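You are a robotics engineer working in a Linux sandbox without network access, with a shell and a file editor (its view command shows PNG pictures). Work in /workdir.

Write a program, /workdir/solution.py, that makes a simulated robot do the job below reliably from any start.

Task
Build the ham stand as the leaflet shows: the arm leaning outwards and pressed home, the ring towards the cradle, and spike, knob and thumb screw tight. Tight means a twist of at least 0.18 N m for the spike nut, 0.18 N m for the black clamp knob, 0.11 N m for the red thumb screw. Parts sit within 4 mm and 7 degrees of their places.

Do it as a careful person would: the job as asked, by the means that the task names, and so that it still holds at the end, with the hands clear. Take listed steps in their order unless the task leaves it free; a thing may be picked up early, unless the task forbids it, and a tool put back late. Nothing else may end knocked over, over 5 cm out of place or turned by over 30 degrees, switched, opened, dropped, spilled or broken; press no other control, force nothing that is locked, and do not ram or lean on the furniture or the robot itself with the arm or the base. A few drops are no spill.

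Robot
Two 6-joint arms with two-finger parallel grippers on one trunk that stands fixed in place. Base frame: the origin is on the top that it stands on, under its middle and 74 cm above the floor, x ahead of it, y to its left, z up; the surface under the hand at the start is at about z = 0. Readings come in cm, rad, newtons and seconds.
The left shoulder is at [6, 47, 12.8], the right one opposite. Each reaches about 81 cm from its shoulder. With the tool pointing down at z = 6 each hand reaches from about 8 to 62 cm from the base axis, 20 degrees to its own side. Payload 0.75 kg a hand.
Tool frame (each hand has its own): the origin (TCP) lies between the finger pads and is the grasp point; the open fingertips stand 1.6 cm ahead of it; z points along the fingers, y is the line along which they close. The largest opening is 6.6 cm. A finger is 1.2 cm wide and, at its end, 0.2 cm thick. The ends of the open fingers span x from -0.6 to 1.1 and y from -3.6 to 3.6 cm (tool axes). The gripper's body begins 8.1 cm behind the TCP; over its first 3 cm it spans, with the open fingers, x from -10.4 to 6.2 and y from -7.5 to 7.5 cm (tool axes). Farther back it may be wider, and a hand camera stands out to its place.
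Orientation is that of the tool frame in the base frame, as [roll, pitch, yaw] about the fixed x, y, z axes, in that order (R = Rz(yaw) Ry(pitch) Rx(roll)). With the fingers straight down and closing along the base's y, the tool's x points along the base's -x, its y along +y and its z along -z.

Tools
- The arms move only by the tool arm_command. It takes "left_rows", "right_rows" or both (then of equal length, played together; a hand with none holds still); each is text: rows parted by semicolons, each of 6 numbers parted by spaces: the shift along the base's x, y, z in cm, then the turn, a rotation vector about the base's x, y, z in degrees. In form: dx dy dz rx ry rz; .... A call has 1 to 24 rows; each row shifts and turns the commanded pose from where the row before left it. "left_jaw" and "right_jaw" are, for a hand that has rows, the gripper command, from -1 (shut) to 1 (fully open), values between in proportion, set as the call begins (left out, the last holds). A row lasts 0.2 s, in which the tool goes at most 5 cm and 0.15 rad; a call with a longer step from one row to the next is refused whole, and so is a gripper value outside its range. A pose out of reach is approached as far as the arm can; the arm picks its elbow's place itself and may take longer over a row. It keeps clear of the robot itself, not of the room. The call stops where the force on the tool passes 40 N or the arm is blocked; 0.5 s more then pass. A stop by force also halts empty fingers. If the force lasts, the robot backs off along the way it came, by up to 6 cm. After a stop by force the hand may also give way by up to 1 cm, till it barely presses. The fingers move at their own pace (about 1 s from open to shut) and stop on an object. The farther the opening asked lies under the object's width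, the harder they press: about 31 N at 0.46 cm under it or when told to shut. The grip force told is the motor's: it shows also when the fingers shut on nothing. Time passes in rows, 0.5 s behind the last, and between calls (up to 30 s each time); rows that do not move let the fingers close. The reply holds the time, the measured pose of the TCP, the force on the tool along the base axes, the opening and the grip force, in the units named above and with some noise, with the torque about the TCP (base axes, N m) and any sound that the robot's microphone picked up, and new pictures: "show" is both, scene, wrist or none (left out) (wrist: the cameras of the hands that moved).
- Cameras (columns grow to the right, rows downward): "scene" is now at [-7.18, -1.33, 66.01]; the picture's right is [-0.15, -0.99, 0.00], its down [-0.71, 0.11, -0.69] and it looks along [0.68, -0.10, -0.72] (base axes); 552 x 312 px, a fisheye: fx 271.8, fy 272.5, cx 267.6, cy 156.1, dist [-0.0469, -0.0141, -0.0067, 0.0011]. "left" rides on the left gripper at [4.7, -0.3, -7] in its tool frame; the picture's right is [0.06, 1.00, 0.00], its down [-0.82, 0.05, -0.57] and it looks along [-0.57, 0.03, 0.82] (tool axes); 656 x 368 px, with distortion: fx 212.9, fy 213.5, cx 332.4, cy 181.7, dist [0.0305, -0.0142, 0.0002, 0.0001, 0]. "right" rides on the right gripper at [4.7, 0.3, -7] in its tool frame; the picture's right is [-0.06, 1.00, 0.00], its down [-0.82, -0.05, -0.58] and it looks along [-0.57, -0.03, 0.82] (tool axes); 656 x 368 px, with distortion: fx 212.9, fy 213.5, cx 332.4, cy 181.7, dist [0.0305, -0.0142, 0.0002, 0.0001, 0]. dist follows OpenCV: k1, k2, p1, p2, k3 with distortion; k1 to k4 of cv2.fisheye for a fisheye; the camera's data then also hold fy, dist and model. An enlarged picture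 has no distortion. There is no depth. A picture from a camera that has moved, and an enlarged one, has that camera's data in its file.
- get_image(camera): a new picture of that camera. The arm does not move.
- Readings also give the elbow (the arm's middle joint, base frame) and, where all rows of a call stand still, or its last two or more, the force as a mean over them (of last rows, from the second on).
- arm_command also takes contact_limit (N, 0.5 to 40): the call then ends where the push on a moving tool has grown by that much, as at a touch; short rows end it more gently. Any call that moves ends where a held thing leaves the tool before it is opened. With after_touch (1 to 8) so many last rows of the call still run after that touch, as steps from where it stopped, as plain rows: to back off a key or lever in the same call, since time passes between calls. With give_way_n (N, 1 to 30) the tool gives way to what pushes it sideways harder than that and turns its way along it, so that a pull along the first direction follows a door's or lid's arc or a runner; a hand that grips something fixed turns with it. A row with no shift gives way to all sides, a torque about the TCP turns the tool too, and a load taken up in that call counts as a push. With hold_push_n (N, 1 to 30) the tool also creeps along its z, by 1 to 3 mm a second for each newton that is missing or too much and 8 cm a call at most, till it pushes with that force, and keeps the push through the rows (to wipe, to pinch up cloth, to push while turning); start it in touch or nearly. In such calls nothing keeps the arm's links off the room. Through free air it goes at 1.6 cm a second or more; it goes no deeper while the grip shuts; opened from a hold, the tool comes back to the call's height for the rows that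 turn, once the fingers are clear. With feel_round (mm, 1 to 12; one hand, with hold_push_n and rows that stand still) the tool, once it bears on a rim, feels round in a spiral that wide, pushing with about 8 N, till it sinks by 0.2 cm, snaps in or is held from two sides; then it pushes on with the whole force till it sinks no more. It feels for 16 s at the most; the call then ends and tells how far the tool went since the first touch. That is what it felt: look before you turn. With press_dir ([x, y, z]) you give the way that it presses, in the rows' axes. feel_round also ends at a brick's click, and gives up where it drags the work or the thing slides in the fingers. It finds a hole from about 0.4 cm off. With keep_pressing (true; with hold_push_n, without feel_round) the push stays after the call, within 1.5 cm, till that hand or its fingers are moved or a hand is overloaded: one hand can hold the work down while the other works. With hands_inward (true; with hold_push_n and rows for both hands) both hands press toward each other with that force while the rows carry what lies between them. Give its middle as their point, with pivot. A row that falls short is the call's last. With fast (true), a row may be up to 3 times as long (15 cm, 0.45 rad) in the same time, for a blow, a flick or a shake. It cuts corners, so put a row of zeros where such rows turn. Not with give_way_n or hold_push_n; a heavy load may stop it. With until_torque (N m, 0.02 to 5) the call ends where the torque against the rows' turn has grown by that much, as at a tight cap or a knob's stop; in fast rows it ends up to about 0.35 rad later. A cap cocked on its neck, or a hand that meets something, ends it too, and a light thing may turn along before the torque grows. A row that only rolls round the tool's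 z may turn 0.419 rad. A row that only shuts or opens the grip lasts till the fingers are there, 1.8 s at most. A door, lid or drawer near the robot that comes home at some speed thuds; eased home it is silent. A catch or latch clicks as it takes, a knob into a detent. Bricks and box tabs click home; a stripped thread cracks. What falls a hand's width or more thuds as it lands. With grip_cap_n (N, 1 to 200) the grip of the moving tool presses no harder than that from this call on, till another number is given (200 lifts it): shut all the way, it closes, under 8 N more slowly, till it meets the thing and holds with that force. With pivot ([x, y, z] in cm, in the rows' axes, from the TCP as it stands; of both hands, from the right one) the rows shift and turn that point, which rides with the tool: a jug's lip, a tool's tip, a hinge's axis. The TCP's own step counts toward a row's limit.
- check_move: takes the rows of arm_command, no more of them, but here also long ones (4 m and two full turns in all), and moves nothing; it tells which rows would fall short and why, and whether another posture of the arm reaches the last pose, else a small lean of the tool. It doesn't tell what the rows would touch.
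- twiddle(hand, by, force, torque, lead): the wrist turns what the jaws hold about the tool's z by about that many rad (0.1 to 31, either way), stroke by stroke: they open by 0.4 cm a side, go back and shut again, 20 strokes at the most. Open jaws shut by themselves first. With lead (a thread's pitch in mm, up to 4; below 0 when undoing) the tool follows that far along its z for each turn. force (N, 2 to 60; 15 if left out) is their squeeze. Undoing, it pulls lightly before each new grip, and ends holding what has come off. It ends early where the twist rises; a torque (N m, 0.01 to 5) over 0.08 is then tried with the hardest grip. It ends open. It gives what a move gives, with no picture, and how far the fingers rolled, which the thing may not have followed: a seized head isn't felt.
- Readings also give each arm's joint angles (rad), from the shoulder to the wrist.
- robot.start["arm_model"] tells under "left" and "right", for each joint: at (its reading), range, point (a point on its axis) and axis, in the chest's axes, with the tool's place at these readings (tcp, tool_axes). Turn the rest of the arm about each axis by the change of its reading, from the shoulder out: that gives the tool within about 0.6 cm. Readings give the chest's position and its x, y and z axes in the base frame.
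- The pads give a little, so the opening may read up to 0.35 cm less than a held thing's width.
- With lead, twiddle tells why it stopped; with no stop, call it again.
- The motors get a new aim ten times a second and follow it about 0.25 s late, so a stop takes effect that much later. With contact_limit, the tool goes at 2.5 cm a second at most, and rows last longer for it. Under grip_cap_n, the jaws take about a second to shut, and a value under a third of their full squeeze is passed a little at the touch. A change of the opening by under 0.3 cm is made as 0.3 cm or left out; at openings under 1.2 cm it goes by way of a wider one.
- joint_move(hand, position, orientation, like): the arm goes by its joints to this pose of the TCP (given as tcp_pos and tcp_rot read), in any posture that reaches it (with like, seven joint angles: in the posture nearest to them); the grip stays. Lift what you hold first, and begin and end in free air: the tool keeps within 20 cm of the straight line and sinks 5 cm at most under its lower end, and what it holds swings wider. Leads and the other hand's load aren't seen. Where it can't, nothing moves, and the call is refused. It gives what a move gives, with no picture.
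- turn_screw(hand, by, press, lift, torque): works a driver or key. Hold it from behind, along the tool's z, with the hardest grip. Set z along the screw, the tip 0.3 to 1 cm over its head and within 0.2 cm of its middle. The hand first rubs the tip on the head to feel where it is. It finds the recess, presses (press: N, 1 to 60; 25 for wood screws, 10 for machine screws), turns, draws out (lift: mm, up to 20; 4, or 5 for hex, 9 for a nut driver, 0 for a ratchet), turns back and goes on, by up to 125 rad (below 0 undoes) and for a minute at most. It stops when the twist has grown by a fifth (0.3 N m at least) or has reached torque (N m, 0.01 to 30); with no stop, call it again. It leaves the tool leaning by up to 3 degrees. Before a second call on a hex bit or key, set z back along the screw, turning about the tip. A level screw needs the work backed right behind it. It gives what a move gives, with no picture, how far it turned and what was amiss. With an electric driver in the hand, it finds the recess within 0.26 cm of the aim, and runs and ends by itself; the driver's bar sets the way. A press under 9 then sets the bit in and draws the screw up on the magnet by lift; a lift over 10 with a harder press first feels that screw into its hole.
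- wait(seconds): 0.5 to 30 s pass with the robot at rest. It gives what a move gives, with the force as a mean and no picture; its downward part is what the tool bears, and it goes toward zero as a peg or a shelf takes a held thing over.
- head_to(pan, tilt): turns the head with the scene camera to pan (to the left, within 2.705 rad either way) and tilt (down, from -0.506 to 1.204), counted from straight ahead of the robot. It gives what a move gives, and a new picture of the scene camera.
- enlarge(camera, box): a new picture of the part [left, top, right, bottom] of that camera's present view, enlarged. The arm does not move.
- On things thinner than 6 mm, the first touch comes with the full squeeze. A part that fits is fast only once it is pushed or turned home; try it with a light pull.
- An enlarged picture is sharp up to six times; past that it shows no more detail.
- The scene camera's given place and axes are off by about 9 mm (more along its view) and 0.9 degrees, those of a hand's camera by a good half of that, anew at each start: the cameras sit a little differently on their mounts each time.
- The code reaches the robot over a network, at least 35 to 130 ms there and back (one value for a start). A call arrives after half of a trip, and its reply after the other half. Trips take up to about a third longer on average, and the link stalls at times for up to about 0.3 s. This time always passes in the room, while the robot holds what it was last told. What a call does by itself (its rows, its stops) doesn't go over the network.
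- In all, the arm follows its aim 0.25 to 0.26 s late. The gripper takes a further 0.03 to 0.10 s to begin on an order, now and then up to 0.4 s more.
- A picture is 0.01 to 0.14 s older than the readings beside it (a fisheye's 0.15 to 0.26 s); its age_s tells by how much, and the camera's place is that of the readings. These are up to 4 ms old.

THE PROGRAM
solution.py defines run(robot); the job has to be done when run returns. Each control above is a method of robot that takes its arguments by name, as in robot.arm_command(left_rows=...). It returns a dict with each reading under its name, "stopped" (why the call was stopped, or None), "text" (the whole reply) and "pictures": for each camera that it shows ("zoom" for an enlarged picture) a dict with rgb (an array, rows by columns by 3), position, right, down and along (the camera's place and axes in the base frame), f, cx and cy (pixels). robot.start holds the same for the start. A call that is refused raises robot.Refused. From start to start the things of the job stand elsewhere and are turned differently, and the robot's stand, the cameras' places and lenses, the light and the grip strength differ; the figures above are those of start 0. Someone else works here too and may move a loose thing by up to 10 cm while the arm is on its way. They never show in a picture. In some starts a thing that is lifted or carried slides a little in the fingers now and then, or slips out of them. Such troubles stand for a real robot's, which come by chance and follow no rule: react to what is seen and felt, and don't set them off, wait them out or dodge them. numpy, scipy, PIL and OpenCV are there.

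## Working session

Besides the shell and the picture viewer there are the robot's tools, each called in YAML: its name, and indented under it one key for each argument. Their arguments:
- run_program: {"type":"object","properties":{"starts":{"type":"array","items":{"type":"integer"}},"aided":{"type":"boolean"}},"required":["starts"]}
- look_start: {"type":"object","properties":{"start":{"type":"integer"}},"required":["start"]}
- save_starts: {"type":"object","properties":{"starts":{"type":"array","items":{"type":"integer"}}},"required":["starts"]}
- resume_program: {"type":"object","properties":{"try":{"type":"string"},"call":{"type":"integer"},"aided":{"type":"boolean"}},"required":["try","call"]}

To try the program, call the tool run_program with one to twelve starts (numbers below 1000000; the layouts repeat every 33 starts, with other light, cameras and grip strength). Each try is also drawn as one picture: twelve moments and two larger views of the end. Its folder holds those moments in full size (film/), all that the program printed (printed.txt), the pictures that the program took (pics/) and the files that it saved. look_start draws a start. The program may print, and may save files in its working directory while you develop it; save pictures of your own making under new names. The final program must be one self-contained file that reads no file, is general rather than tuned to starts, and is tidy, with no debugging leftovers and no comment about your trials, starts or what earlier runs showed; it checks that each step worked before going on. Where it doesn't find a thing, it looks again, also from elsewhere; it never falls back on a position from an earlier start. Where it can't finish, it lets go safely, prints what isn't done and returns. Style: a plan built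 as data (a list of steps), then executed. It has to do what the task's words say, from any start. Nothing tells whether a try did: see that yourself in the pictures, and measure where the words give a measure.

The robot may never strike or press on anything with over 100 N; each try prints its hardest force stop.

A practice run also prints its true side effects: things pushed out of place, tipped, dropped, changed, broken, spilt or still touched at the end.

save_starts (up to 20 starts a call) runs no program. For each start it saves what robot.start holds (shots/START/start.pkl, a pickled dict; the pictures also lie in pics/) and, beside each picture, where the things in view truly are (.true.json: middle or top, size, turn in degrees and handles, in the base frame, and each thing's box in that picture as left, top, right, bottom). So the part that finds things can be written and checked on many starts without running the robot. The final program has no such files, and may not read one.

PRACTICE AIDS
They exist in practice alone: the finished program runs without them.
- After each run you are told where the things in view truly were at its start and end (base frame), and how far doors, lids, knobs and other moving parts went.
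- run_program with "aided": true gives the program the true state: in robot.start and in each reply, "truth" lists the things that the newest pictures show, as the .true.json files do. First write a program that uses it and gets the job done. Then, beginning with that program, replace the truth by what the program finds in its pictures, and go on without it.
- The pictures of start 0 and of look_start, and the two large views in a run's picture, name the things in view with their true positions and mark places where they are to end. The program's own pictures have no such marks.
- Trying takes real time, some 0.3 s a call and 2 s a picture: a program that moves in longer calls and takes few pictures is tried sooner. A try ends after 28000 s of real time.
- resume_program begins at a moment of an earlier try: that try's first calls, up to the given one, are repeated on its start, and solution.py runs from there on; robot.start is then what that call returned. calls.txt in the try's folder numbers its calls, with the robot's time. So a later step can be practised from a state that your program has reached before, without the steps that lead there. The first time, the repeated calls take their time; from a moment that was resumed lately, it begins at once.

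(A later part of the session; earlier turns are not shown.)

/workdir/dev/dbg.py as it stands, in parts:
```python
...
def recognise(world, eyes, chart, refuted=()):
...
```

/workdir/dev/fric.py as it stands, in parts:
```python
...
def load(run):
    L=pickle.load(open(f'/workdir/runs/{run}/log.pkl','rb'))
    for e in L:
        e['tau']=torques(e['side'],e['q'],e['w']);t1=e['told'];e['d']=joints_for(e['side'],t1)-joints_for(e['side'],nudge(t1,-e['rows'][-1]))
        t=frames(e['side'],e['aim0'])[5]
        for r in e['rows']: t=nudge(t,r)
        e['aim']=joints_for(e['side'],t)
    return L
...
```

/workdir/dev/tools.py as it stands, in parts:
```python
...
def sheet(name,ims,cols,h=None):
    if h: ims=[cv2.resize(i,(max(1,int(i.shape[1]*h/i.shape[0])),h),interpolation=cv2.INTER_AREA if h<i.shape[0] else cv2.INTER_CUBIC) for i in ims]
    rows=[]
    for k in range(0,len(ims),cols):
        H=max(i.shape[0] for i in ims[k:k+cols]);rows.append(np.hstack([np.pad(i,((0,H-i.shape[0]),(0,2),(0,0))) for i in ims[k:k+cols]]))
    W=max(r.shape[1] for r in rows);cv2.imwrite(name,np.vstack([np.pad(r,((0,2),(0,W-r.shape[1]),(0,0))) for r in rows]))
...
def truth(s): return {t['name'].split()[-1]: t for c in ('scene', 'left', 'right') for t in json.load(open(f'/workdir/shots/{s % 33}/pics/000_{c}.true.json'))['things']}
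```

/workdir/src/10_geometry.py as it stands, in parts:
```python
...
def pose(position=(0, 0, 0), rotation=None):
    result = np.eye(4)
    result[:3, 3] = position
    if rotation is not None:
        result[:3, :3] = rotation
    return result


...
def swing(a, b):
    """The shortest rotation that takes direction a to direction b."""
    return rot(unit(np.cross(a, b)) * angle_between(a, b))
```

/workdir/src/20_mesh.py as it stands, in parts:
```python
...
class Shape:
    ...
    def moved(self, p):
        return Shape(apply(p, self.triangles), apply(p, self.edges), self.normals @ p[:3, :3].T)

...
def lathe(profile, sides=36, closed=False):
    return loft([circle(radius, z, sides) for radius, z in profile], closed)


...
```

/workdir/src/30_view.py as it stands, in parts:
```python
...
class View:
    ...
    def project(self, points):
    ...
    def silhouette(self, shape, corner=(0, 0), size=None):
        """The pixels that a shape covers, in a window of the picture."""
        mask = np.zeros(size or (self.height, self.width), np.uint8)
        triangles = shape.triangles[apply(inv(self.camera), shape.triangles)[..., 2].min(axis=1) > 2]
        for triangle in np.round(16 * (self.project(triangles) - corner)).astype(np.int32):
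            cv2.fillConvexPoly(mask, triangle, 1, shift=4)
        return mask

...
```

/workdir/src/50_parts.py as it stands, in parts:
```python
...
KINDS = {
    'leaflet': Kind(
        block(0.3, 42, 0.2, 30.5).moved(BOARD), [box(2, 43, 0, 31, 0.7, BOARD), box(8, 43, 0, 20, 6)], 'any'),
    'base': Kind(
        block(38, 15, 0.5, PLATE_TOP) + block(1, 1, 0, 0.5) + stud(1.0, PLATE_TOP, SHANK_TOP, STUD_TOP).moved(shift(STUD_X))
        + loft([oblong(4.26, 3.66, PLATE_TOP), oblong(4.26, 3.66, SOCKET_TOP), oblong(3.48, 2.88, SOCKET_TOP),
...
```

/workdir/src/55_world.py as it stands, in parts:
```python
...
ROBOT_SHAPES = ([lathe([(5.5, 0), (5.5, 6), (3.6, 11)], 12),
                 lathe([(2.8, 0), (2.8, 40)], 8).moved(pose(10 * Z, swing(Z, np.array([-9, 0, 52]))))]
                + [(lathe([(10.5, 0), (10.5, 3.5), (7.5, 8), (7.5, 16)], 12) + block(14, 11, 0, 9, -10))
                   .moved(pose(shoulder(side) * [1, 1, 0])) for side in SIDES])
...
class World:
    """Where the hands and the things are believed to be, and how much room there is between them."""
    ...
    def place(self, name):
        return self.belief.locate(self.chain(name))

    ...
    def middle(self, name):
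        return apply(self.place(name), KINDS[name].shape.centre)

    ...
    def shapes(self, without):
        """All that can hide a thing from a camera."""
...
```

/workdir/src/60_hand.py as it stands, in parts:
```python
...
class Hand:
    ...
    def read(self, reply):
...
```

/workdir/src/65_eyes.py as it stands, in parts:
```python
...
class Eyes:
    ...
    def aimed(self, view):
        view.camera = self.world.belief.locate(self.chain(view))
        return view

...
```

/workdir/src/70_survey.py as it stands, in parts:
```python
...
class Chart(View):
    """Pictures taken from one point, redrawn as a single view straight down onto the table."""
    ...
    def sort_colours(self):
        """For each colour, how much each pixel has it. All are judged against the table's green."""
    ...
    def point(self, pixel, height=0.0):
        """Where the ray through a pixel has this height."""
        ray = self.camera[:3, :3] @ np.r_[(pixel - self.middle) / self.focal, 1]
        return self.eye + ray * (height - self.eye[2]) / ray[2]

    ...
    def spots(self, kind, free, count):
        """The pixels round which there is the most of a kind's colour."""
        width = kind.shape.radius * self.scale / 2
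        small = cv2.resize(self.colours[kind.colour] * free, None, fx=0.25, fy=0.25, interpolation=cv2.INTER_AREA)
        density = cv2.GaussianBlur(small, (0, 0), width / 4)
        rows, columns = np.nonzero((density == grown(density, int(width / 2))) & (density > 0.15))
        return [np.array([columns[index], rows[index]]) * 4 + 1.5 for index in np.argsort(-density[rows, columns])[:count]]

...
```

```bash
cd /workdir && cat src/90_plan.py dev/dbg.py dev/build.sh dev/plantest.py dev/surveytest.py dev/tools.py dev/lay.py dev/log.py
```

```text
# ---------------------------------------------------------------- the job

PLAN = [
    ('survey',),
    ('calibrate', 'left'),
    ('calibrate', 'right'),
    ('find_all',),
    ('draw_base',),
    ('fit', 'dish'),
    ('fit', 'spacer'),
    ('fit', 'cradle'),
    ('fit', 'nut'),
    ('tighten', 'nut'),
    ('fit', 'arm'),
    ('press', 'arm'),
    ('fit', 'ring'),
    ('fit', 'washer'),
    ('fit', 'knob'),
    ('tighten', 'knob'),
    ('fit', 'screw'),
    ('tighten', 'screw'),
    ('inspect',),
]
ATTEMPTS = 7


def carry_out(worker, step, troubles):
    """Tries a step till it has worked. Returns what stood in its way at the last, if it has not."""
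    trouble = None
    for _ in range(ATTEMPTS):
        try:
            if trouble:
                worker.recover(trouble)
            getattr(worker, step[0])(*step[1:])
            return None
        except troubles as error:
            trouble = error
            print(f"{' '.join(step)}: {trouble}")
    return trouble


def run(robot):
    worker, troubles = Worker(robot), (Trouble, robot.Refused, np.linalg.LinAlgError)
    for index, step in enumerate(PLAN):
        if carry_out(worker, step, troubles):
            for last in ('empty_hands', 'park'):
                carry_out(worker, (last,), troubles)
            print('Not done:', ', '.join(' '.join(step) for step in PLAN[index:]))
            return
    print('The ham stand is built.')


# ---- development aids (not part of the final program)
import pickle, time, json, os
np.set_printoptions(precision=2, suppress=True, linewidth=220)
STEP = [0]; SHOTS = [0]; CALLS = [0]; KEEP = True
class Counted:
    """counts the calls, and saves the world at marks so that a try can be resumed"""
    def __init__(self, robot): self.r = robot; self.start = robot.start; self.Refused = robot.Refused
    def __getattr__(self, n):
        f = getattr(self.r, n)
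        def g(**k):
            CALLS[0] += 1; r = f(**k); self.last = r
            if r.get('stopped'): print('   STOPPED', r['stopped'][:110])
            for l in r.get('text', '').split('\n'):
                if 'sound' in l or 'heard' in l: print('   SOUND', CALLS[0], l)
            return r
        return g
def mark(w, tag):
    d = dict(world=w.world.__dict__, belief=w.belief.__dict__, hands={s: {k: v for k, v in h.__dict__.items() if k not in ('robot', 'world', 'reply', 'pair')} for s, h in w.hands.items()},
             wide={c: v.__dict__ for c, v in w.eyes.wide.items()}, extra={k: v for k, v in w.__dict__.items() if k not in ('robot', 'world', 'belief', 'hands', 'eyes', 'recover')}, calls=CALLS[0], shots=SHOTS[0])
    d['world'] = {k: v for k, v in d['world'].items() if k != 'belief'}
    d['world']['seats'] = {n: -1 if s is SEATS[n] else [t is s for t in HOLDER_SEATS[n]].index(True) for n, s in w.world.seats.items()}; d['step'] = STEP[0]
    pickle.dump(d, open(f'mark_{CALLS[0]}.pkl', 'wb')); print(f'== mark {CALLS[0]}: {tag}', flush=True)
def restore(w, path):
    d = pickle.load(open(path, 'rb')); w.world.__dict__.update(d['world']); w.belief.__dict__.update(d['belief']); w.__dict__.update(d['extra'])
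    w.world.seats = {n: SEATS[n] if s < 0 else HOLDER_SEATS[n][s] for n, s in w.world.seats.items()}; STEP[0] = d['step']
    for s, h in w.hands.items(): h.__dict__.update(d['hands'][s])
    for c, v in d['wide'].items(): w.eyes.wide[c] = View.__new__(View); w.eyes.wide[c].__dict__.update(v)
    CALLS[0] = d['calls']; SHOTS[0] = d['shots']
LAST = [0]; _match = Eyes.match
def match_dbg(self, view, shape, chain, blockers, *a, **k):
    prior = self.world.belief.locate(chain); r = _match(self, view, shape, chain, blockers, *a, **k)
    name = next((n for n, kind in KINDS.items() if kind.shape is shape), 'fingers')
    if a and r is not None and r.score < LAST[0] + 0.03: return r
    LAST[0] = -1 if r is None else r.score
    if not hasattr(view, 'n'):
        SHOTS[0] += 1; view.n = SHOTS[0]; view.im = (255 * (view.rgb[..., ::-1] / 255.) ** .7).astype('uint8'); view.k = 0
    if r is not None:
        ch = r.update[2]
        print(f'   #{view.n} {view.source} {name}{" WARY" * len(a)} sup {r.support:.2f} surp {r.surprise:.1f} d', ch[:3], (ch[3:] / DEG).round(1))
        p = nudge(prior, ch); pts, _ = view.outline(shape, p, blockers, count=250)
        for a in view.project(apply(p, pts)):
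            cv2.circle(view.im, (int(round(a[0] * 16)), int(round(a[1] * 16))), 12, [(255, 255, 0), (255, 0, 255), (0, 255, 255), (0, 255, 0)][view.k % 4], -1, cv2.LINE_AA, 4)
        view.k += 1; cv2.putText(view.im, f'#{view.n} {name} {r.support:.2f} {r.surprise:.1f}', (3, 14 * view.k), 0, .45, (255, 0, 0), 1)
        pickle.dump(dict(rgb=view.rgb, focal=view.focal, middle=view.middle, dist=view.dist, fisheye=view.fisheye, camera=view.camera, place=p, prior=prior, cov=r.update[1], name=name, source=view.source,
                         carrier=dict(self.world.carrier), places={n: self.world.place(n) for n in list(self.world.carrier) + list(SIDES)}, joints=dict(self.world.joints), openings=dict(self.world.openings)), open(f'v{view.n:03d}_{name}.pkl', 'wb')) if KEEP else None
    cv2.imwrite(f'v{view.n:03d}.jpg', view.im)
    return r
Eyes.match = match_dbg
def start_truth():
    s = int(os.getcwd().split('start')[-1].split('_')[0]) % 33
    return {t['name'].split()[-1]: t for c in ('scene', 'left', 'right') for t in json.load(open(f'/workdir/shots/{s}/pics/000_{c}.true.json'))['things']}
def show(h):
    t=h.berth.place@h.spin@h.grasp.tool
    return '%s(%s%2.0f,%3.0f t%2.0f)'%(h.side[0],h.berth.seat.carrier[0]+' ' if h.berth.seat else '',*t[:2,3],np.degrees(np.arccos(np.clip(-t[2,2],-1,1))))
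LOG = []
_send = Hand.send
def send_dbg(self, rows, opening=None, **o):
    before = dict(q0=self.joints, aim0=self.aim); r = _send(self, rows, opening, **o); p = self.reply; s = self.side
    LOG.append(dict(before, n=CALLS[0], side=s, rows=np.array(rows), opening=opening, o=o, q=self.joints, goal=self.goal, told=self.told, stopped=r, held=self.world.held_by(s),
                    w=np.r_[p[s + '_force'], p[s + '_ft_torque']], mean=p.get(s + '_mean force'), op=self.opening))
    return r
Hand.send = send_dbg
def dump(): pickle.dump(LOG, open('log.pkl', 'wb'))
def extra_text(r): return ' | '.join(l for l in r['text'].split('\n') if not l.startswith(('left_', 'right_', 'clock', 'chest', 'head')))
def resumed(robot, path):
    r = Counted(robot); r.start = pickle.load(open('/workdir/shots/0/start.pkl', 'rb')); w = Worker(r); restore(w, '/workdir/runs/' + path + '.pkl'); return w

_plan = plan_holds
def plan_holds(world, name, goals, avoid=()):
    t = time.process_time(); H = _plan(world, name, goals, avoid)
    print(name, 'plan', ' '.join(show(h) for h in H[world.carrier[name] in SIDES:]), '%.0fs' % (time.process_time() - t)); return H
_drag = plan_drag
def plan_drag(world):
    d = _drag(world); print('drag', spare_reach(d.path[0]), d.handle[0], gap(d.path[-1], d.path[0]), show(d.hold), d.in_the_way); return d
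_recognise = recognise
def recognise(world, eyes, chart, refuted=()):
    had = set(world.carrier); SHOTS[0] += 1
    pickle.dump(dict(chart=chart.__dict__, world={k: v for k, v in world.__dict__.items() if k not in ('belief', 'seats')}, belief=world.belief.__dict__), open(f'chart{SHOTS[0]:03d}.pkl', 'wb'))
    _recognise(world, eyes, chart, refuted); im = chart.rgb[..., ::-1].copy(); eyes.aimed(chart)
    for n in world.carrier:
        p = world.place(n); pts, _ = chart.outline(KINDS[n].shape, p, count=300)
        for a in chart.project(apply(p, pts)): cv2.circle(im, (int(a[0] * 16), int(a[1] * 16)), 10, (255, 255, 0) if n in had else (255, 0, 255), -1, cv2.LINE_AA, 4)
    cv2.imwrite(f'v{SHOTS[0]:03d}.jpg', im)
    print(f'   #{SHOTS[0]} chart', chart.source, *[f'{n}{world.middle(n).round(1)}' for n in world.carrier if n not in had], 'MISSING', [n for n in KINDS if n not in world.carrier])
_anchor = Eyes.anchor
def anchor_dbg(self, view, s): print('%s %.2f;' % (s.name, s.score), end=' '); _anchor(self, view, s)
Eyes.anchor = anchor_dbg
for _n in ('pick', 'let_go'):
    def _wrapped(self, *a, _f=getattr(Worker, _n), _n=_n):
        r = _f(self, *a); mark(self, _n + ' ' + [x for x in a if isinstance(x, str)][0]); return r
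    setattr(Worker, _n, _wrapped)
import traceback
def run(robot):
    w = resumed(robot, RESUME) if RESUME else Worker(Counted(robot)); notes = []; t0 = time.time()
    _recover = w.recover
    def recover(t): notes.append(f'{CALLS[0]}:{t}'[:90]); _recover(t)
    w.recover = recover
    try:
        for STEP[0] in range(STEP[0], len(PLAN)):
            step = PLAN[STEP[0]]
            if STEP[0] or RESUME: mark(w, 'begin ' + ' '.join(step))
            t = carry_out(w, step, (Trouble, robot.Refused))
            if t: notes.append(f'GAVE UP at {step}: {t}'); break
            if step == UNTIL: break
    except Exception:
        print(traceback.format_exc()); notes.append('CRASH ' + traceback.format_exc()[-300:])
    dump(); print('.' * 2100); print(f'calls {CALLS[0]} real {time.time() - t0:.0f} s', *notes, sep=' | ')
#!/bin/bash
# usage: build.sh [RESUME 'RUN/mark_N' or ''] [UNTIL python tuple]   (development build)   |   build.sh final
cd /workdir
if [ "$1" = final ]; then cat src/*.py > solution.py
else cat src/*.py dev/dbg.py > solution.py; echo "RESUME = '$1'; UNTIL = ${2:-None}" >> solution.py; fi
python -m py_compile solution.py && wc -l solution.py; rm -rf __pycache__
exec(open('/workdir/dev/tools.py').read())
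def world_of(s):
    w=World();T=truth(s);T.setdefault('leaflet',dict(centre=[66,-20,0],yaw=-90,tilt=0));h=T['holder']['centre']
    w.stand_at(box(85,135,-1,0,frame=shift(h[0]-7,h[1]+30.5)))
    for n,t in T.items():
        k=KINDS[n];up=Z if t['tilt']<45 else leaning(103) if n=='screw' else Y
        w.lay(n,k.rest(up,np.array(t['centre'][:2])-(n=='leaflet')*np.array([2,0]),t['yaw']*DEG+(n=='leaflet')*np.pi/2),.3,2*DEG)
    return w
def show(h):
    t=h.berth.place@h.spin@h.grasp.tool
    return '%s(%s%.0f,%.0f t%.0f)'%(h.side[0],h.berth.seat.carrier[0]+' ' if h.berth.seat else '',*t[:2,3],np.degrees(np.arccos(np.clip(-t[2,2],-1,1))))
def draw_base(w,s):
    for k in range(4):
        sp=spare_reach(w.place('base'))
        if sp.min()>0.5: print(s,'ok',sp.round(1),flush=True);return
        t0=time.time()
        try: d=plan_drag(w)
        except Trouble as e: print(s,sp.round(1),'FAIL');return
        print(s,sp.round(1),'drag',d.handle[0],(apply(d.path[-1],d.handle)-apply(d.path[0],d.handle))[:2].round(),'%.0f'%(gap(d.path[-1],d.path[0])[5]/DEG),show(d.hold),d.in_the_way,'%.0fs'%(time.time()-t0),end=' ')
        for n in d.in_the_way:
            avoid=[box(42,19,0,3,frame=p) for p in d.path]
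            H=plan_holds(w,n,table_berths(w,n,[w.place(n)[2,:3]],avoid),avoid);w.lay(n,H[-1].berth.place,.3,.03);print(n,len(H),end=' ')
        w.lay('base',d.path[-1],.3,.03)
def assemble(w,s):
    out=[];t0=time.time()
    for n,seat in SEATS.items():
        try:
            H=plan_holds(w,n,[seat_berth(w,seat)]);r='%s:%d'%(n[:2],len(H)//2) if not V else n+' '+' '.join(show(h) for h in H)+'\n'
        except Trouble as e: r=n+':FAIL'
        out.append(r);w.seat(n,seat)
    print(s,*out,'%.0fs'%(time.time()-t0),flush=True)
if __name__=='__main__':
    V='v' in sys.argv[1]
    for s in map(int,sys.argv[2:]):
        w=world_of(s);draw_base(w,s)
        if 'a' in sys.argv[1]: assemble(w,s)
exec(open('/workdir/dev/tools.py').read())
class FakeEyes(Eyes):
    def __init__(self,w): self.world=w
def test(s,V,joints=None):
    w=World();e=FakeEyes(w)
    for side in SIDES:
        a=np.radians(-65*SIDES[side]);w.joints[side]=joints[side] if joints else joints_for(side,pose([6+25*np.cos(a),47*SIDES[side]-25*np.sin(a),25],facing(-a+np.pi)));w.openings[side]=6.6
    for v in V: v.source='scene';v.mount=[V[0].told,'scene',inv(V[0].told)@v.told]
    t0=time.time();c=Chart(V,(-18,-88),(84,80));w.table=c.table_top();recognise(w,e,c);T=truth(s)
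    print('\n',s,'%.0fs'%(time.time()-t0),'table',w.table[0][:2,3].round(),(2*w.table[1][:2]).round(),end=' ')
    for n,t in T.items():
        if n not in w.carrier: print(n,'MISSING',end=' ');continue
        p=w.place(n);k=KINDS[n];d=apply(p,k.shape.centre)[:2]-t['centre'][:2]
        print(n[:4],d.round(1),'' if k.round or n=='leaflet' else '%.0f'%np.degrees(wrap(heading(p[:3,0])-t['yaw']*DEG)),end=' ')
    print()
    return draw(e.aimed(c),[(KINDS[n].shape,w.place(n)) for n in w.carrier],1,1.)[120:740,60:1280]
if __name__=='__main__':
    ims=[]
    for s in (0,2,8,14):
        d=pickle.load(open(f'runs/010_start{s}/survey.pkl','rb'));ims.append(test(s,[View(p) for p in [d['raw']]+d['tiles']]))
    sheet('tmp/a.png',ims,2,380)
import glob,pickle,sys,json,time
for f in sorted(glob.glob('/workdir/src/*.py')): exec(compile(open(f).read(),f,'exec'))
np.set_printoptions(precision=3, suppress=True, linewidth=200)
def draw(view,items,k=1,gamma=0.7,crop=None,blockers=()):
    im=(255*(view.rgb[...,::-1]/255.)**gamma).astype('uint8');im=cv2.resize(im,None,fx=k,fy=k,interpolation=cv2.INTER_CUBIC)
    allp=[]
    for i,(s,p) in enumerate(items):
        pts,_=view.outline(s,p,blockers,count=500);u=(view.project(apply(p,pts))+.5)*k-.5;allp.append(u)
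        for a in u: cv2.circle(im,(int(round(a[0]*16)),int(round(a[1]*16))),10,[(255,255,0),(255,0,255),(0,255,255),(0,255,0)][i%4],-1,cv2.LINE_AA,4)
    if crop is not None and len(np.vstack(allp)):
        u=np.vstack(allp);lo=np.maximum(u.min(0)-crop,0).astype(int);hi=(u.max(0)+crop).astype(int);im=im[lo[1]:hi[1],lo[0]:hi[0]]
    return im
def sheet(name,ims,cols,h=None):
    if h: ims=[cv2.resize(i,(max(1,int(i.shape[1]*h/i.shape[0])),h),interpolation=cv2.INTER_AREA if h<i.shape[0] else cv2.INTER_CUBIC) for i in ims]
    rows=[]
    for k in range(0,len(ims),cols):
        H=max(i.shape[0] for i in ims[k:k+cols]);rows.append(np.hstack([np.pad(i,((0,H-i.shape[0]),(0,2),(0,0))) for i in ims[k:k+cols]]))
    W=max(r.shape[1] for r in rows);cv2.imwrite(name,np.vstack([np.pad(r,((0,2),(0,W-r.shape[1]),(0,0))) for r in rows]))
def label(im,t,y=14):
    cv2.putText(im,t,(3,y),0,0.45,(0,0,0),3);cv2.putText(im,t,(3,y),0,0.45,(0,255,255),1);return im
def close(n,run='006_start0'): return View(pickle.load(open(f'/workdir/runs/{run}/{n}.pkl','rb'))[0])
def ortho(view,plane,x0,x1,y0,y1,k=60,gamma=.6):
    """picture rectified onto the xy plane of a pose, with a cm grid"""
    xs=np.arange(x0,x1,1/k);ys=np.arange(y1,y0,-1/k);g=np.stack(np.meshgrid(xs,ys),-1);P=apply(plane,np.dstack([g,0*g[...,0]]))
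    im=(255*(view.sample(view.project(P),view.rgb)[...,::-1]/255.)**gamma).astype('uint8').copy()
    for x in range(int(np.ceil(x0)),int(x1)+1):
        for y in range(int(np.ceil(y0)),int(y1)+1): cv2.drawMarker(im,(int(round((x-x0)*k)),int(round((y1-y)*k))),(255,255,0),0,7)
        cv2.putText(im,str(x),(int((x-x0)*k)-4,12),0,.4,(0,255,255),1)
    for y in range(int(np.ceil(y0)),int(y1)+1): cv2.putText(im,str(y),(2,int((y1-y)*k)+4),0,.4,(0,255,255),1)
    return im
def saved(f):
    d=pickle.load(open(f,'rb'));c=d['camera']
    v=View(dict(rgb=d['rgb'],f=d['focal'][0],fy=d['focal'][1],cx=d['middle'][0],cy=d['middle'][1],dist=d['dist'],model='fisheye' if d['fisheye'] else '',position=c[:3,3],right=c[:3,0],down=c[:3,1],along=c[:3,2]))
    w=World();w.joints=d['joints'];w.openings=d['openings'];w.carrier=d['carrier'];w.place=lambda n:d['places'][n]
    return v,d,w
def truth(s): return {t['name'].split()[-1]: t for c in ('scene', 'left', 'right') for t in json.load(open(f'/workdir/shots/{s % 33}/pics/000_{c}.true.json'))['things']}
import json,pickle,numpy as np
from collections import defaultdict
T=defaultdict(dict)
for s in range(33):
    for c in ['scene','left','right']:
        for t in json.load(open(f'shots/{s}/pics/000_{c}.true.json'))['things']:
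            T[s][t['name']]=t
L=np.array([6,47]);R=np.array([6,-47])
if __name__=='__main__':
  for s in range(33):
    b=T[s]['slate stand base'];c=np.array(b['centre'][:2]);a=np.radians(b['yaw']);u=np.array([np.cos(a),np.sin(a)])
    st=c-12*u;so=c+14*u
    d=lambda p:'%2.0f/%2.0f'%(np.linalg.norm(p-L),np.linalg.norm(p-R))
    print('%2d'%s,'yaw%5.0f'%b['yaw'],'stud',st.round().astype(int),d(st),'sock',so.round().astype(int),d(so),'|',' '.join(n.split()[-1][:4]+' '+d(np.array(t['centre'][:2])) for n,t in sorted(T[s].items(),key=lambda x:x[0].split()[-1]) if n not in('slate stand base','leaflet')))
  for n in T[0]:
    P=np.array([T[s][n]['centre'] for s in range(33) if n in T[s]])
    print(n,P.min(0),P.max(0),{tuple(T[s][n]['size'])+(T[s][n]['tilt'],) for s in range(33) if n in T[s]})
exec(open('/workdir/dev/tools.py').read())
np.set_printoptions(precision=2)
L=pickle.load(open(f'runs/{sys.argv[1]}/log.pkl','rb'));a,b=map(int,sys.argv[2:4])
for e in L:
    if a<=e['n']<=b: print(e['n'],e['side'][0],len(e['rows']),'cmd',e['rows'].sum(0)[:3],'at',e['told'][:3,3],'F',e['w'][:3].round(0),'T',e['w'][3:],'op',e['op'],e['o'] or '',(e['stopped'] or '')[:40])
```

```bash
cd /workdir && cat >> dev/tools.py <<'E'
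class FakeEyes(Eyes):
    def __init__(self,w): self.world=w
def load_chart(f):
    d=pickle.load(open(f,'rb'));w=World();w.__dict__.update(d['world']);w.belief.__dict__.update(d['belief']);c=Chart.__new__(Chart);c.__dict__.update(d['chart']);c.colours=c.sort_colours()
    return w,FakeEyes(w),c
E
cat > tmp/t.py <<'E'
exec(open('/workdir/dev/tools.py').read())
w,e,c=load_chart('runs/024_start18/chart003.pkl')
_s=Chart.sightings
def s(self,name,free,*a):
    r=_s(self,name,free,*a)
    if name=='spacer':
        global F;F=free
        print([self.point(p)[:2].round() for p in self.spots(KINDS[name],free,7)]);print([(x.place[:3,3].round(1),round(x.score,2)) for x in r])
    return r
Chart.sightings=s
recognise(w,e,c);print({n:w.middle(n).round(1) for n in w.carrier});print(truth(18)['spacer'])
u=c.project(np.array([7.1,10.5,0])).astype(int);sl=np.s_[u[1]-90:u[1]+90,u[0]-90:u[0]+90]
g=lambda m:np.repeat((255*m[sl]).astype('uint8')[...,None],3,2)
sheet('tmp/a.png',[c.rgb[sl][...,::-1],g(F),g(c.colours['any']),g(c.colours['black'])],4,280)
E
python tmp/t.py
```

```text
[array([ 27., -28.]), array([17., 43.]), array([ 63., -70.]), array([65., 44.]), array([39., 42.])]
[(array([ 25.8, -28.7,   0. ]), np.float64(0.94)), (array([ 24.8, -28. ,   2.1]), np.float64(0.96)), (array([ 25.6, -26.3,   2.1]), np.float64(0.95)), (array([ 25. , -26.6,   2.1]), np.float64(0.97)), (array([ 24.9, -28.6,   2.1]), np.float64(0.94)), (array([15.7, 43. ,  0. ]), np.float64(0.67)), (array([15. , 42.5,  2.1]), np.float64(0.88)), (array([16.7, 41.5,  2.1]), np.float64(0.87)), (array([15.4, 42.6,  2.1]), np.float64(0.86)), (array([16.9, 41.4,  2.1]), np.float64(0.88))]
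{'leaflet': array([68.2,  0.9, 13.1]), 'base': array([36.8, -0.7,  3.3]), 'holder': array([ 44.8, -31. ,   1.2]), 'arm': array([ 49.9, -15.9,   1.7]), 'dish': array([59.4, 31.7,  0.9]), 'cradle': array([34.5, 46. ,  2.1]), 'ring': array([ 27. , -41.7,   4.3]), 'washer': array([ 60.5, -38. ,   0.4]), 'knob': array([ 25.7, -28. ,   1.4]), 'screw': array([ 41.5, -39.6,   0.9]), 'nut': array([65. , 44.7,  1.3])}
{'name': 'black spacer', 'centre': [7.1, 10.5, 1.0], 'size': [4.2, 4.2, 2.0], 'yaw': 27.0, 'tilt': 0, 'foot_top_z': [0.0, 2.0]}
```

View /workdir/tmp/a.png

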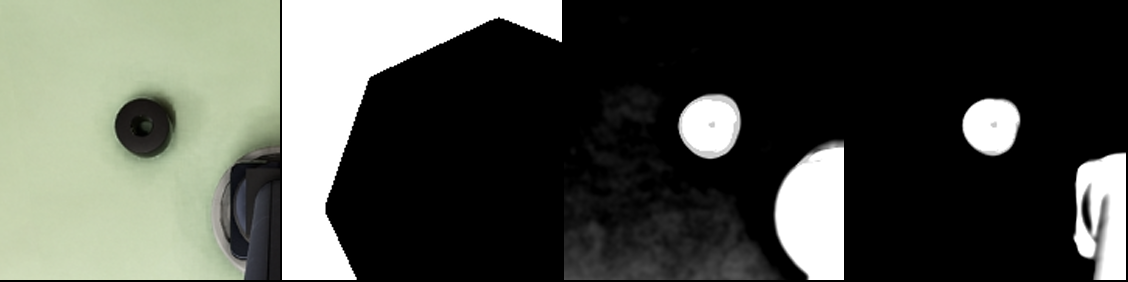

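```bash
cd /workdir && cat > tmp/t.py <<'E'
exec(open('/workdir/dev/tools.py').read())
ims=[]
for r in ('024_start18','024_start8'):
    w,e,c=load_chart(f'runs/{r}/chart003.pkl');e.aimed(c);print(c.eye)
    im=c.rgb[...,::-1].copy()
    for s in w.shapes(None)+ROBOT_SHAPES:
        cv2.drawContours(im,cv2.findContours(c.silhouette(s),cv2.RETR_EXTERNAL,cv2.CHAIN_APPROX_SIMPLE)[0],-1,(255,0,255),1)
    ims.append(im[300:])
sheet('tmp/a.png',ims,1,420)
E
python tmp/t.py
```

```text
[-8.72 -0.01 64.03]
[-8.71  0.   64.03]
```

View /workdir/tmp/a.png

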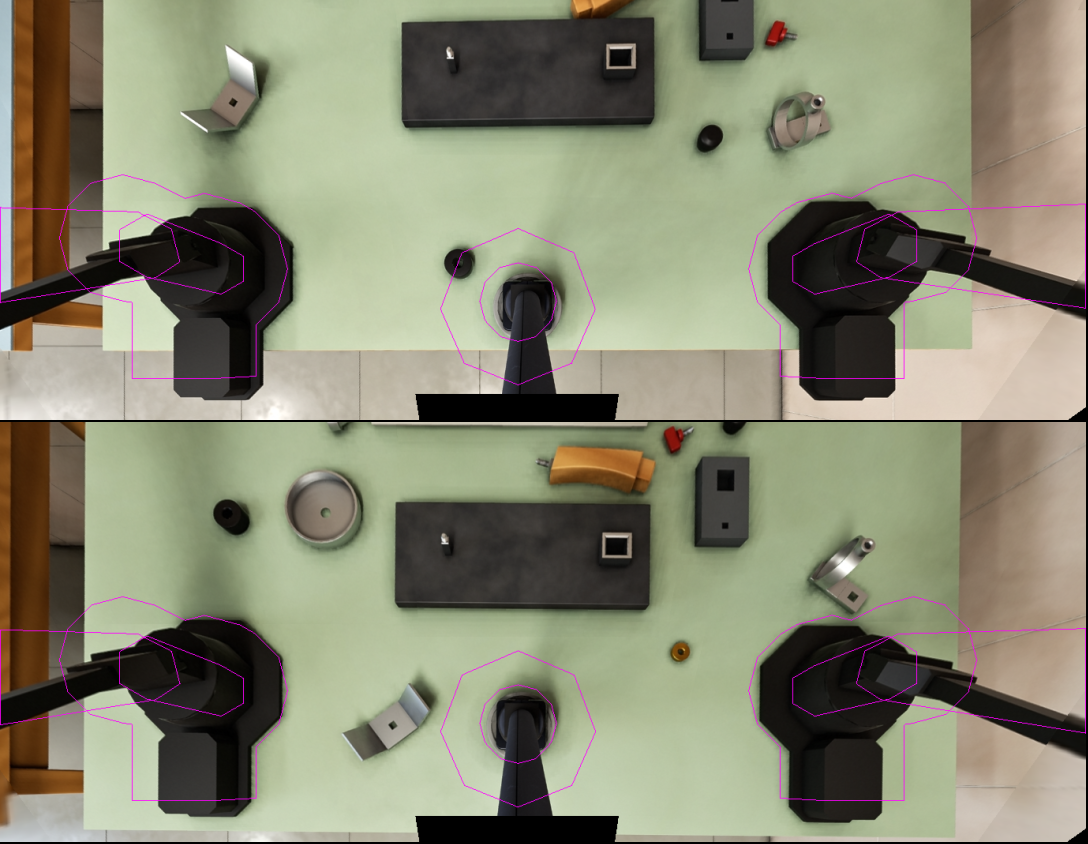

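```bash
cd /workdir && python - <<'E'
p='src/55_world.py';s=open(p).read()
s=s.replace("lathe([(2.8, 0), (2.8, 40)], 8).moved(pose(10 * Z, swing(Z, np.array([-9, 0, 52]))))]","lathe([(2.8, 0), (2.8, 22)], 8).moved(pose(10 * Z, swing(Z, Z - 0.5 * X)))]")
open(p,'w').write(s)
E
dev/build.sh; (timeout 3000 python dev/plantest.py da $(seq 0 32) > tmp/plan_all.txt 2>&1 &) ; sleep 1
```

```text
2235 solution.py
```

run_program:
  starts: [8,18]

```text
start 8: the program ran to its end; ended at 1421 s after 803 calls; force stops 0; side effects: none; picture: runs/025_start8/film.png
truly, at the start (base frame, cm): slate stand base middle [26.0, 0.0, 3.3], turned -90.0 degrees; steel drip dish middle [32.9, 30.2, 1.0], turned -88.0 degrees; black spacer middle [31.7, 44.1, 1.0], turned 86.0 degrees; steel ham cradle middle [0.5, 19.5, 2.1], turned 37.0 degrees; hoof ring middle [22.2, -48.4, 4.3], turned -127.0 degrees; thick brass washer middle [12.1, -24.3, 0.5], turned 120.0 degrees; spike nut middle [46.6, 27.5, 1.3], turned -82.0 degrees; wooden stand arm middle [39.1, -10.6, 1.7], turned 164.0 degrees; black clamp knob middle [47.1, -32.0, 1.4], turned -60.0 degrees; red thumb screw middle [44.8, -23.8, 0.9], turned -158.0 degrees; leaflet middle [56.1, 2.2, 13.3], turned -90.0 degrees; small parts holder middle [34.5, -30.0, 1.2], turned 180.0 degrees
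truly, at the end (base frame, cm): slate stand base middle [26.0, 0.0, 3.3], turned -90.0 degrees; steel drip dish middle [26.0, 11.1, 3.3], turned -130.0 degrees; black spacer middle [26.0, 11.1, 3.7], turned 14.0 degrees; steel ham cradle middle [26.0, 10.9, 6.8], turned 90.0 degrees; hoof ring middle [26.1, -13.4, 21.1], turned -92.0 degrees; thick brass washer middle [26.0, -16.0, 18.1], turned 80.0 degrees; spike nut middle [26.0, 11.0, 7.5], turned 112.0 degrees; wooden stand arm middle [26.0, -14.6, 10.9], turned -90.0 degrees; black clamp knob middle [26.0, -16.0, 20.0], turned -115.0 degrees; red thumb screw middle [26.2, -10.3, 25.5], turned 169.0 degrees; small parts holder middle [34.5, -30.2, 1.2], turned -179.0 degrees
.2  0.1]
inspect washer there [-0.   -0.02  0.05 -0.7   1.04  0.06]
   #94 scene knob sup 0.69 surp 1.2 d [ 0.16 -0.1  -0.23] [ 0.6  0.7 -0. ]
inspect knob there [ 0.01  0.03  0.    0.41 -0.88 33.9 ]
   #94 scene screw sup 0.78 surp 1.9 d [ 0.15  0.01 -0.1 ] [0.3 1.1 0.3]
inspect screw there [ -0.01  -0.05   0.03  -0.53  -0.67 -99.63]
.......................................................................................................................................................................................................................................................................................................................................................................................................................................................................................................................................................................................................................................................................................................................................................................................................................................................................................................................................................................................................................................................................................................................................................................................................................................................................................................................................................................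.............................................................................................................................................................................................................................................................................................................................................................................................................................................................................................................................................................................................................................................................................................................................................................................................................
calls 803 real 1694 s | 175:the nut is not where it should be

start 18: the program ran to its end; ended at 773 s after 429 calls; force stops 0; side effects: none; picture: runs/025_start18/film.png
truly, at the start (base frame, cm): slate stand base middle [36.0, 0.0, 3.3], turned -90.0 degrees; steel drip dish middle [56.6, 32.0, 1.0], turned 111.0 degrees; black spacer middle [7.1, 10.5, 1.0], turned 27.0 degrees; steel ham cradle middle [32.6, 45.8, 2.1], turned -125.0 degrees; hoof ring middle [27.4, -41.3, 4.3], turned -72.0 degrees; thick brass washer middle [59.9, -36.6, 0.5], turned -120.0 degrees; spike nut middle [61.6, 44.3, 1.3], turned -29.0 degrees; wooden stand arm middle [49.0, -14.9, 1.7], turned 19.0 degrees; black clamp knob middle [25.7, -27.4, 1.4], turned 174.0 degrees; red thumb screw middle [41.5, -38.7, 0.9], turned 156.0 degrees; small parts holder middle [44.5, -30.0, 1.2], turned 180.0 degrees; leaflet middle [66.8, 2.0, 13.3], turned -92.0 degrees
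truly, at the end (base frame, cm): slate stand base middle [32.6, -3.1, 3.3], turned -100.0 degrees; steel drip dish middle [34.4, 7.8, 3.3], turned 69.0 degrees; black spacer middle [34.5, 7.7, 3.7], turned -75.0 degrees; steel ham cradle middle [34.5, 7.7, 6.8], turned -96.0 degrees; hoof ring middle [30.6, -15.1, 20.6], turned -99.0 degrees; thick brass washer middle [29.9, -18.9, 19.0], turned -39.0 degrees; spike nut middle [34.5, 7.7, 7.5], turned 58.0 degrees; wooden stand arm middle [30.1, -17.5, 10.9], turned -100.0 degrees; black clamp knob middle [25.7, -27.4, 1.4], turned 174.0 degrees; red thumb screw middle [41.5, -38.7, 0.9], turned 156.0 degrees; small parts holder middle [44.5, -30.0, 1.2], turned 180.0 degrees; leaflet middle [67.2, 1.9, 13.3], turned -93.0 degrees
o free way
knob plan r(26,-28 t 0) r(a 30,-19 t 0) 0s
fit knob: the right hand has no free way
......................................................................................................................................................................................................................................................................................................................................................................................................................................................................................................................................................................................................................................................................................................................................................................................................................................................................................................................................................................................................................................................................................................................................................................................................................................................................................................................................................................................................................................................................................................................................................................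..............................................................................................................................................................................................................................................................................................................................................................................................................................................................................................................................................................................................................
calls 429 real 872 s | 429:the right hand has no free way | 429:the right hand has no free way | 429:the right hand has no free way | 429:the right hand has no free way | 429:the right hand has no free way | 429:the right hand has no free way | GAVE UP at ('fit', 'knob'): the right hand has no free way
```

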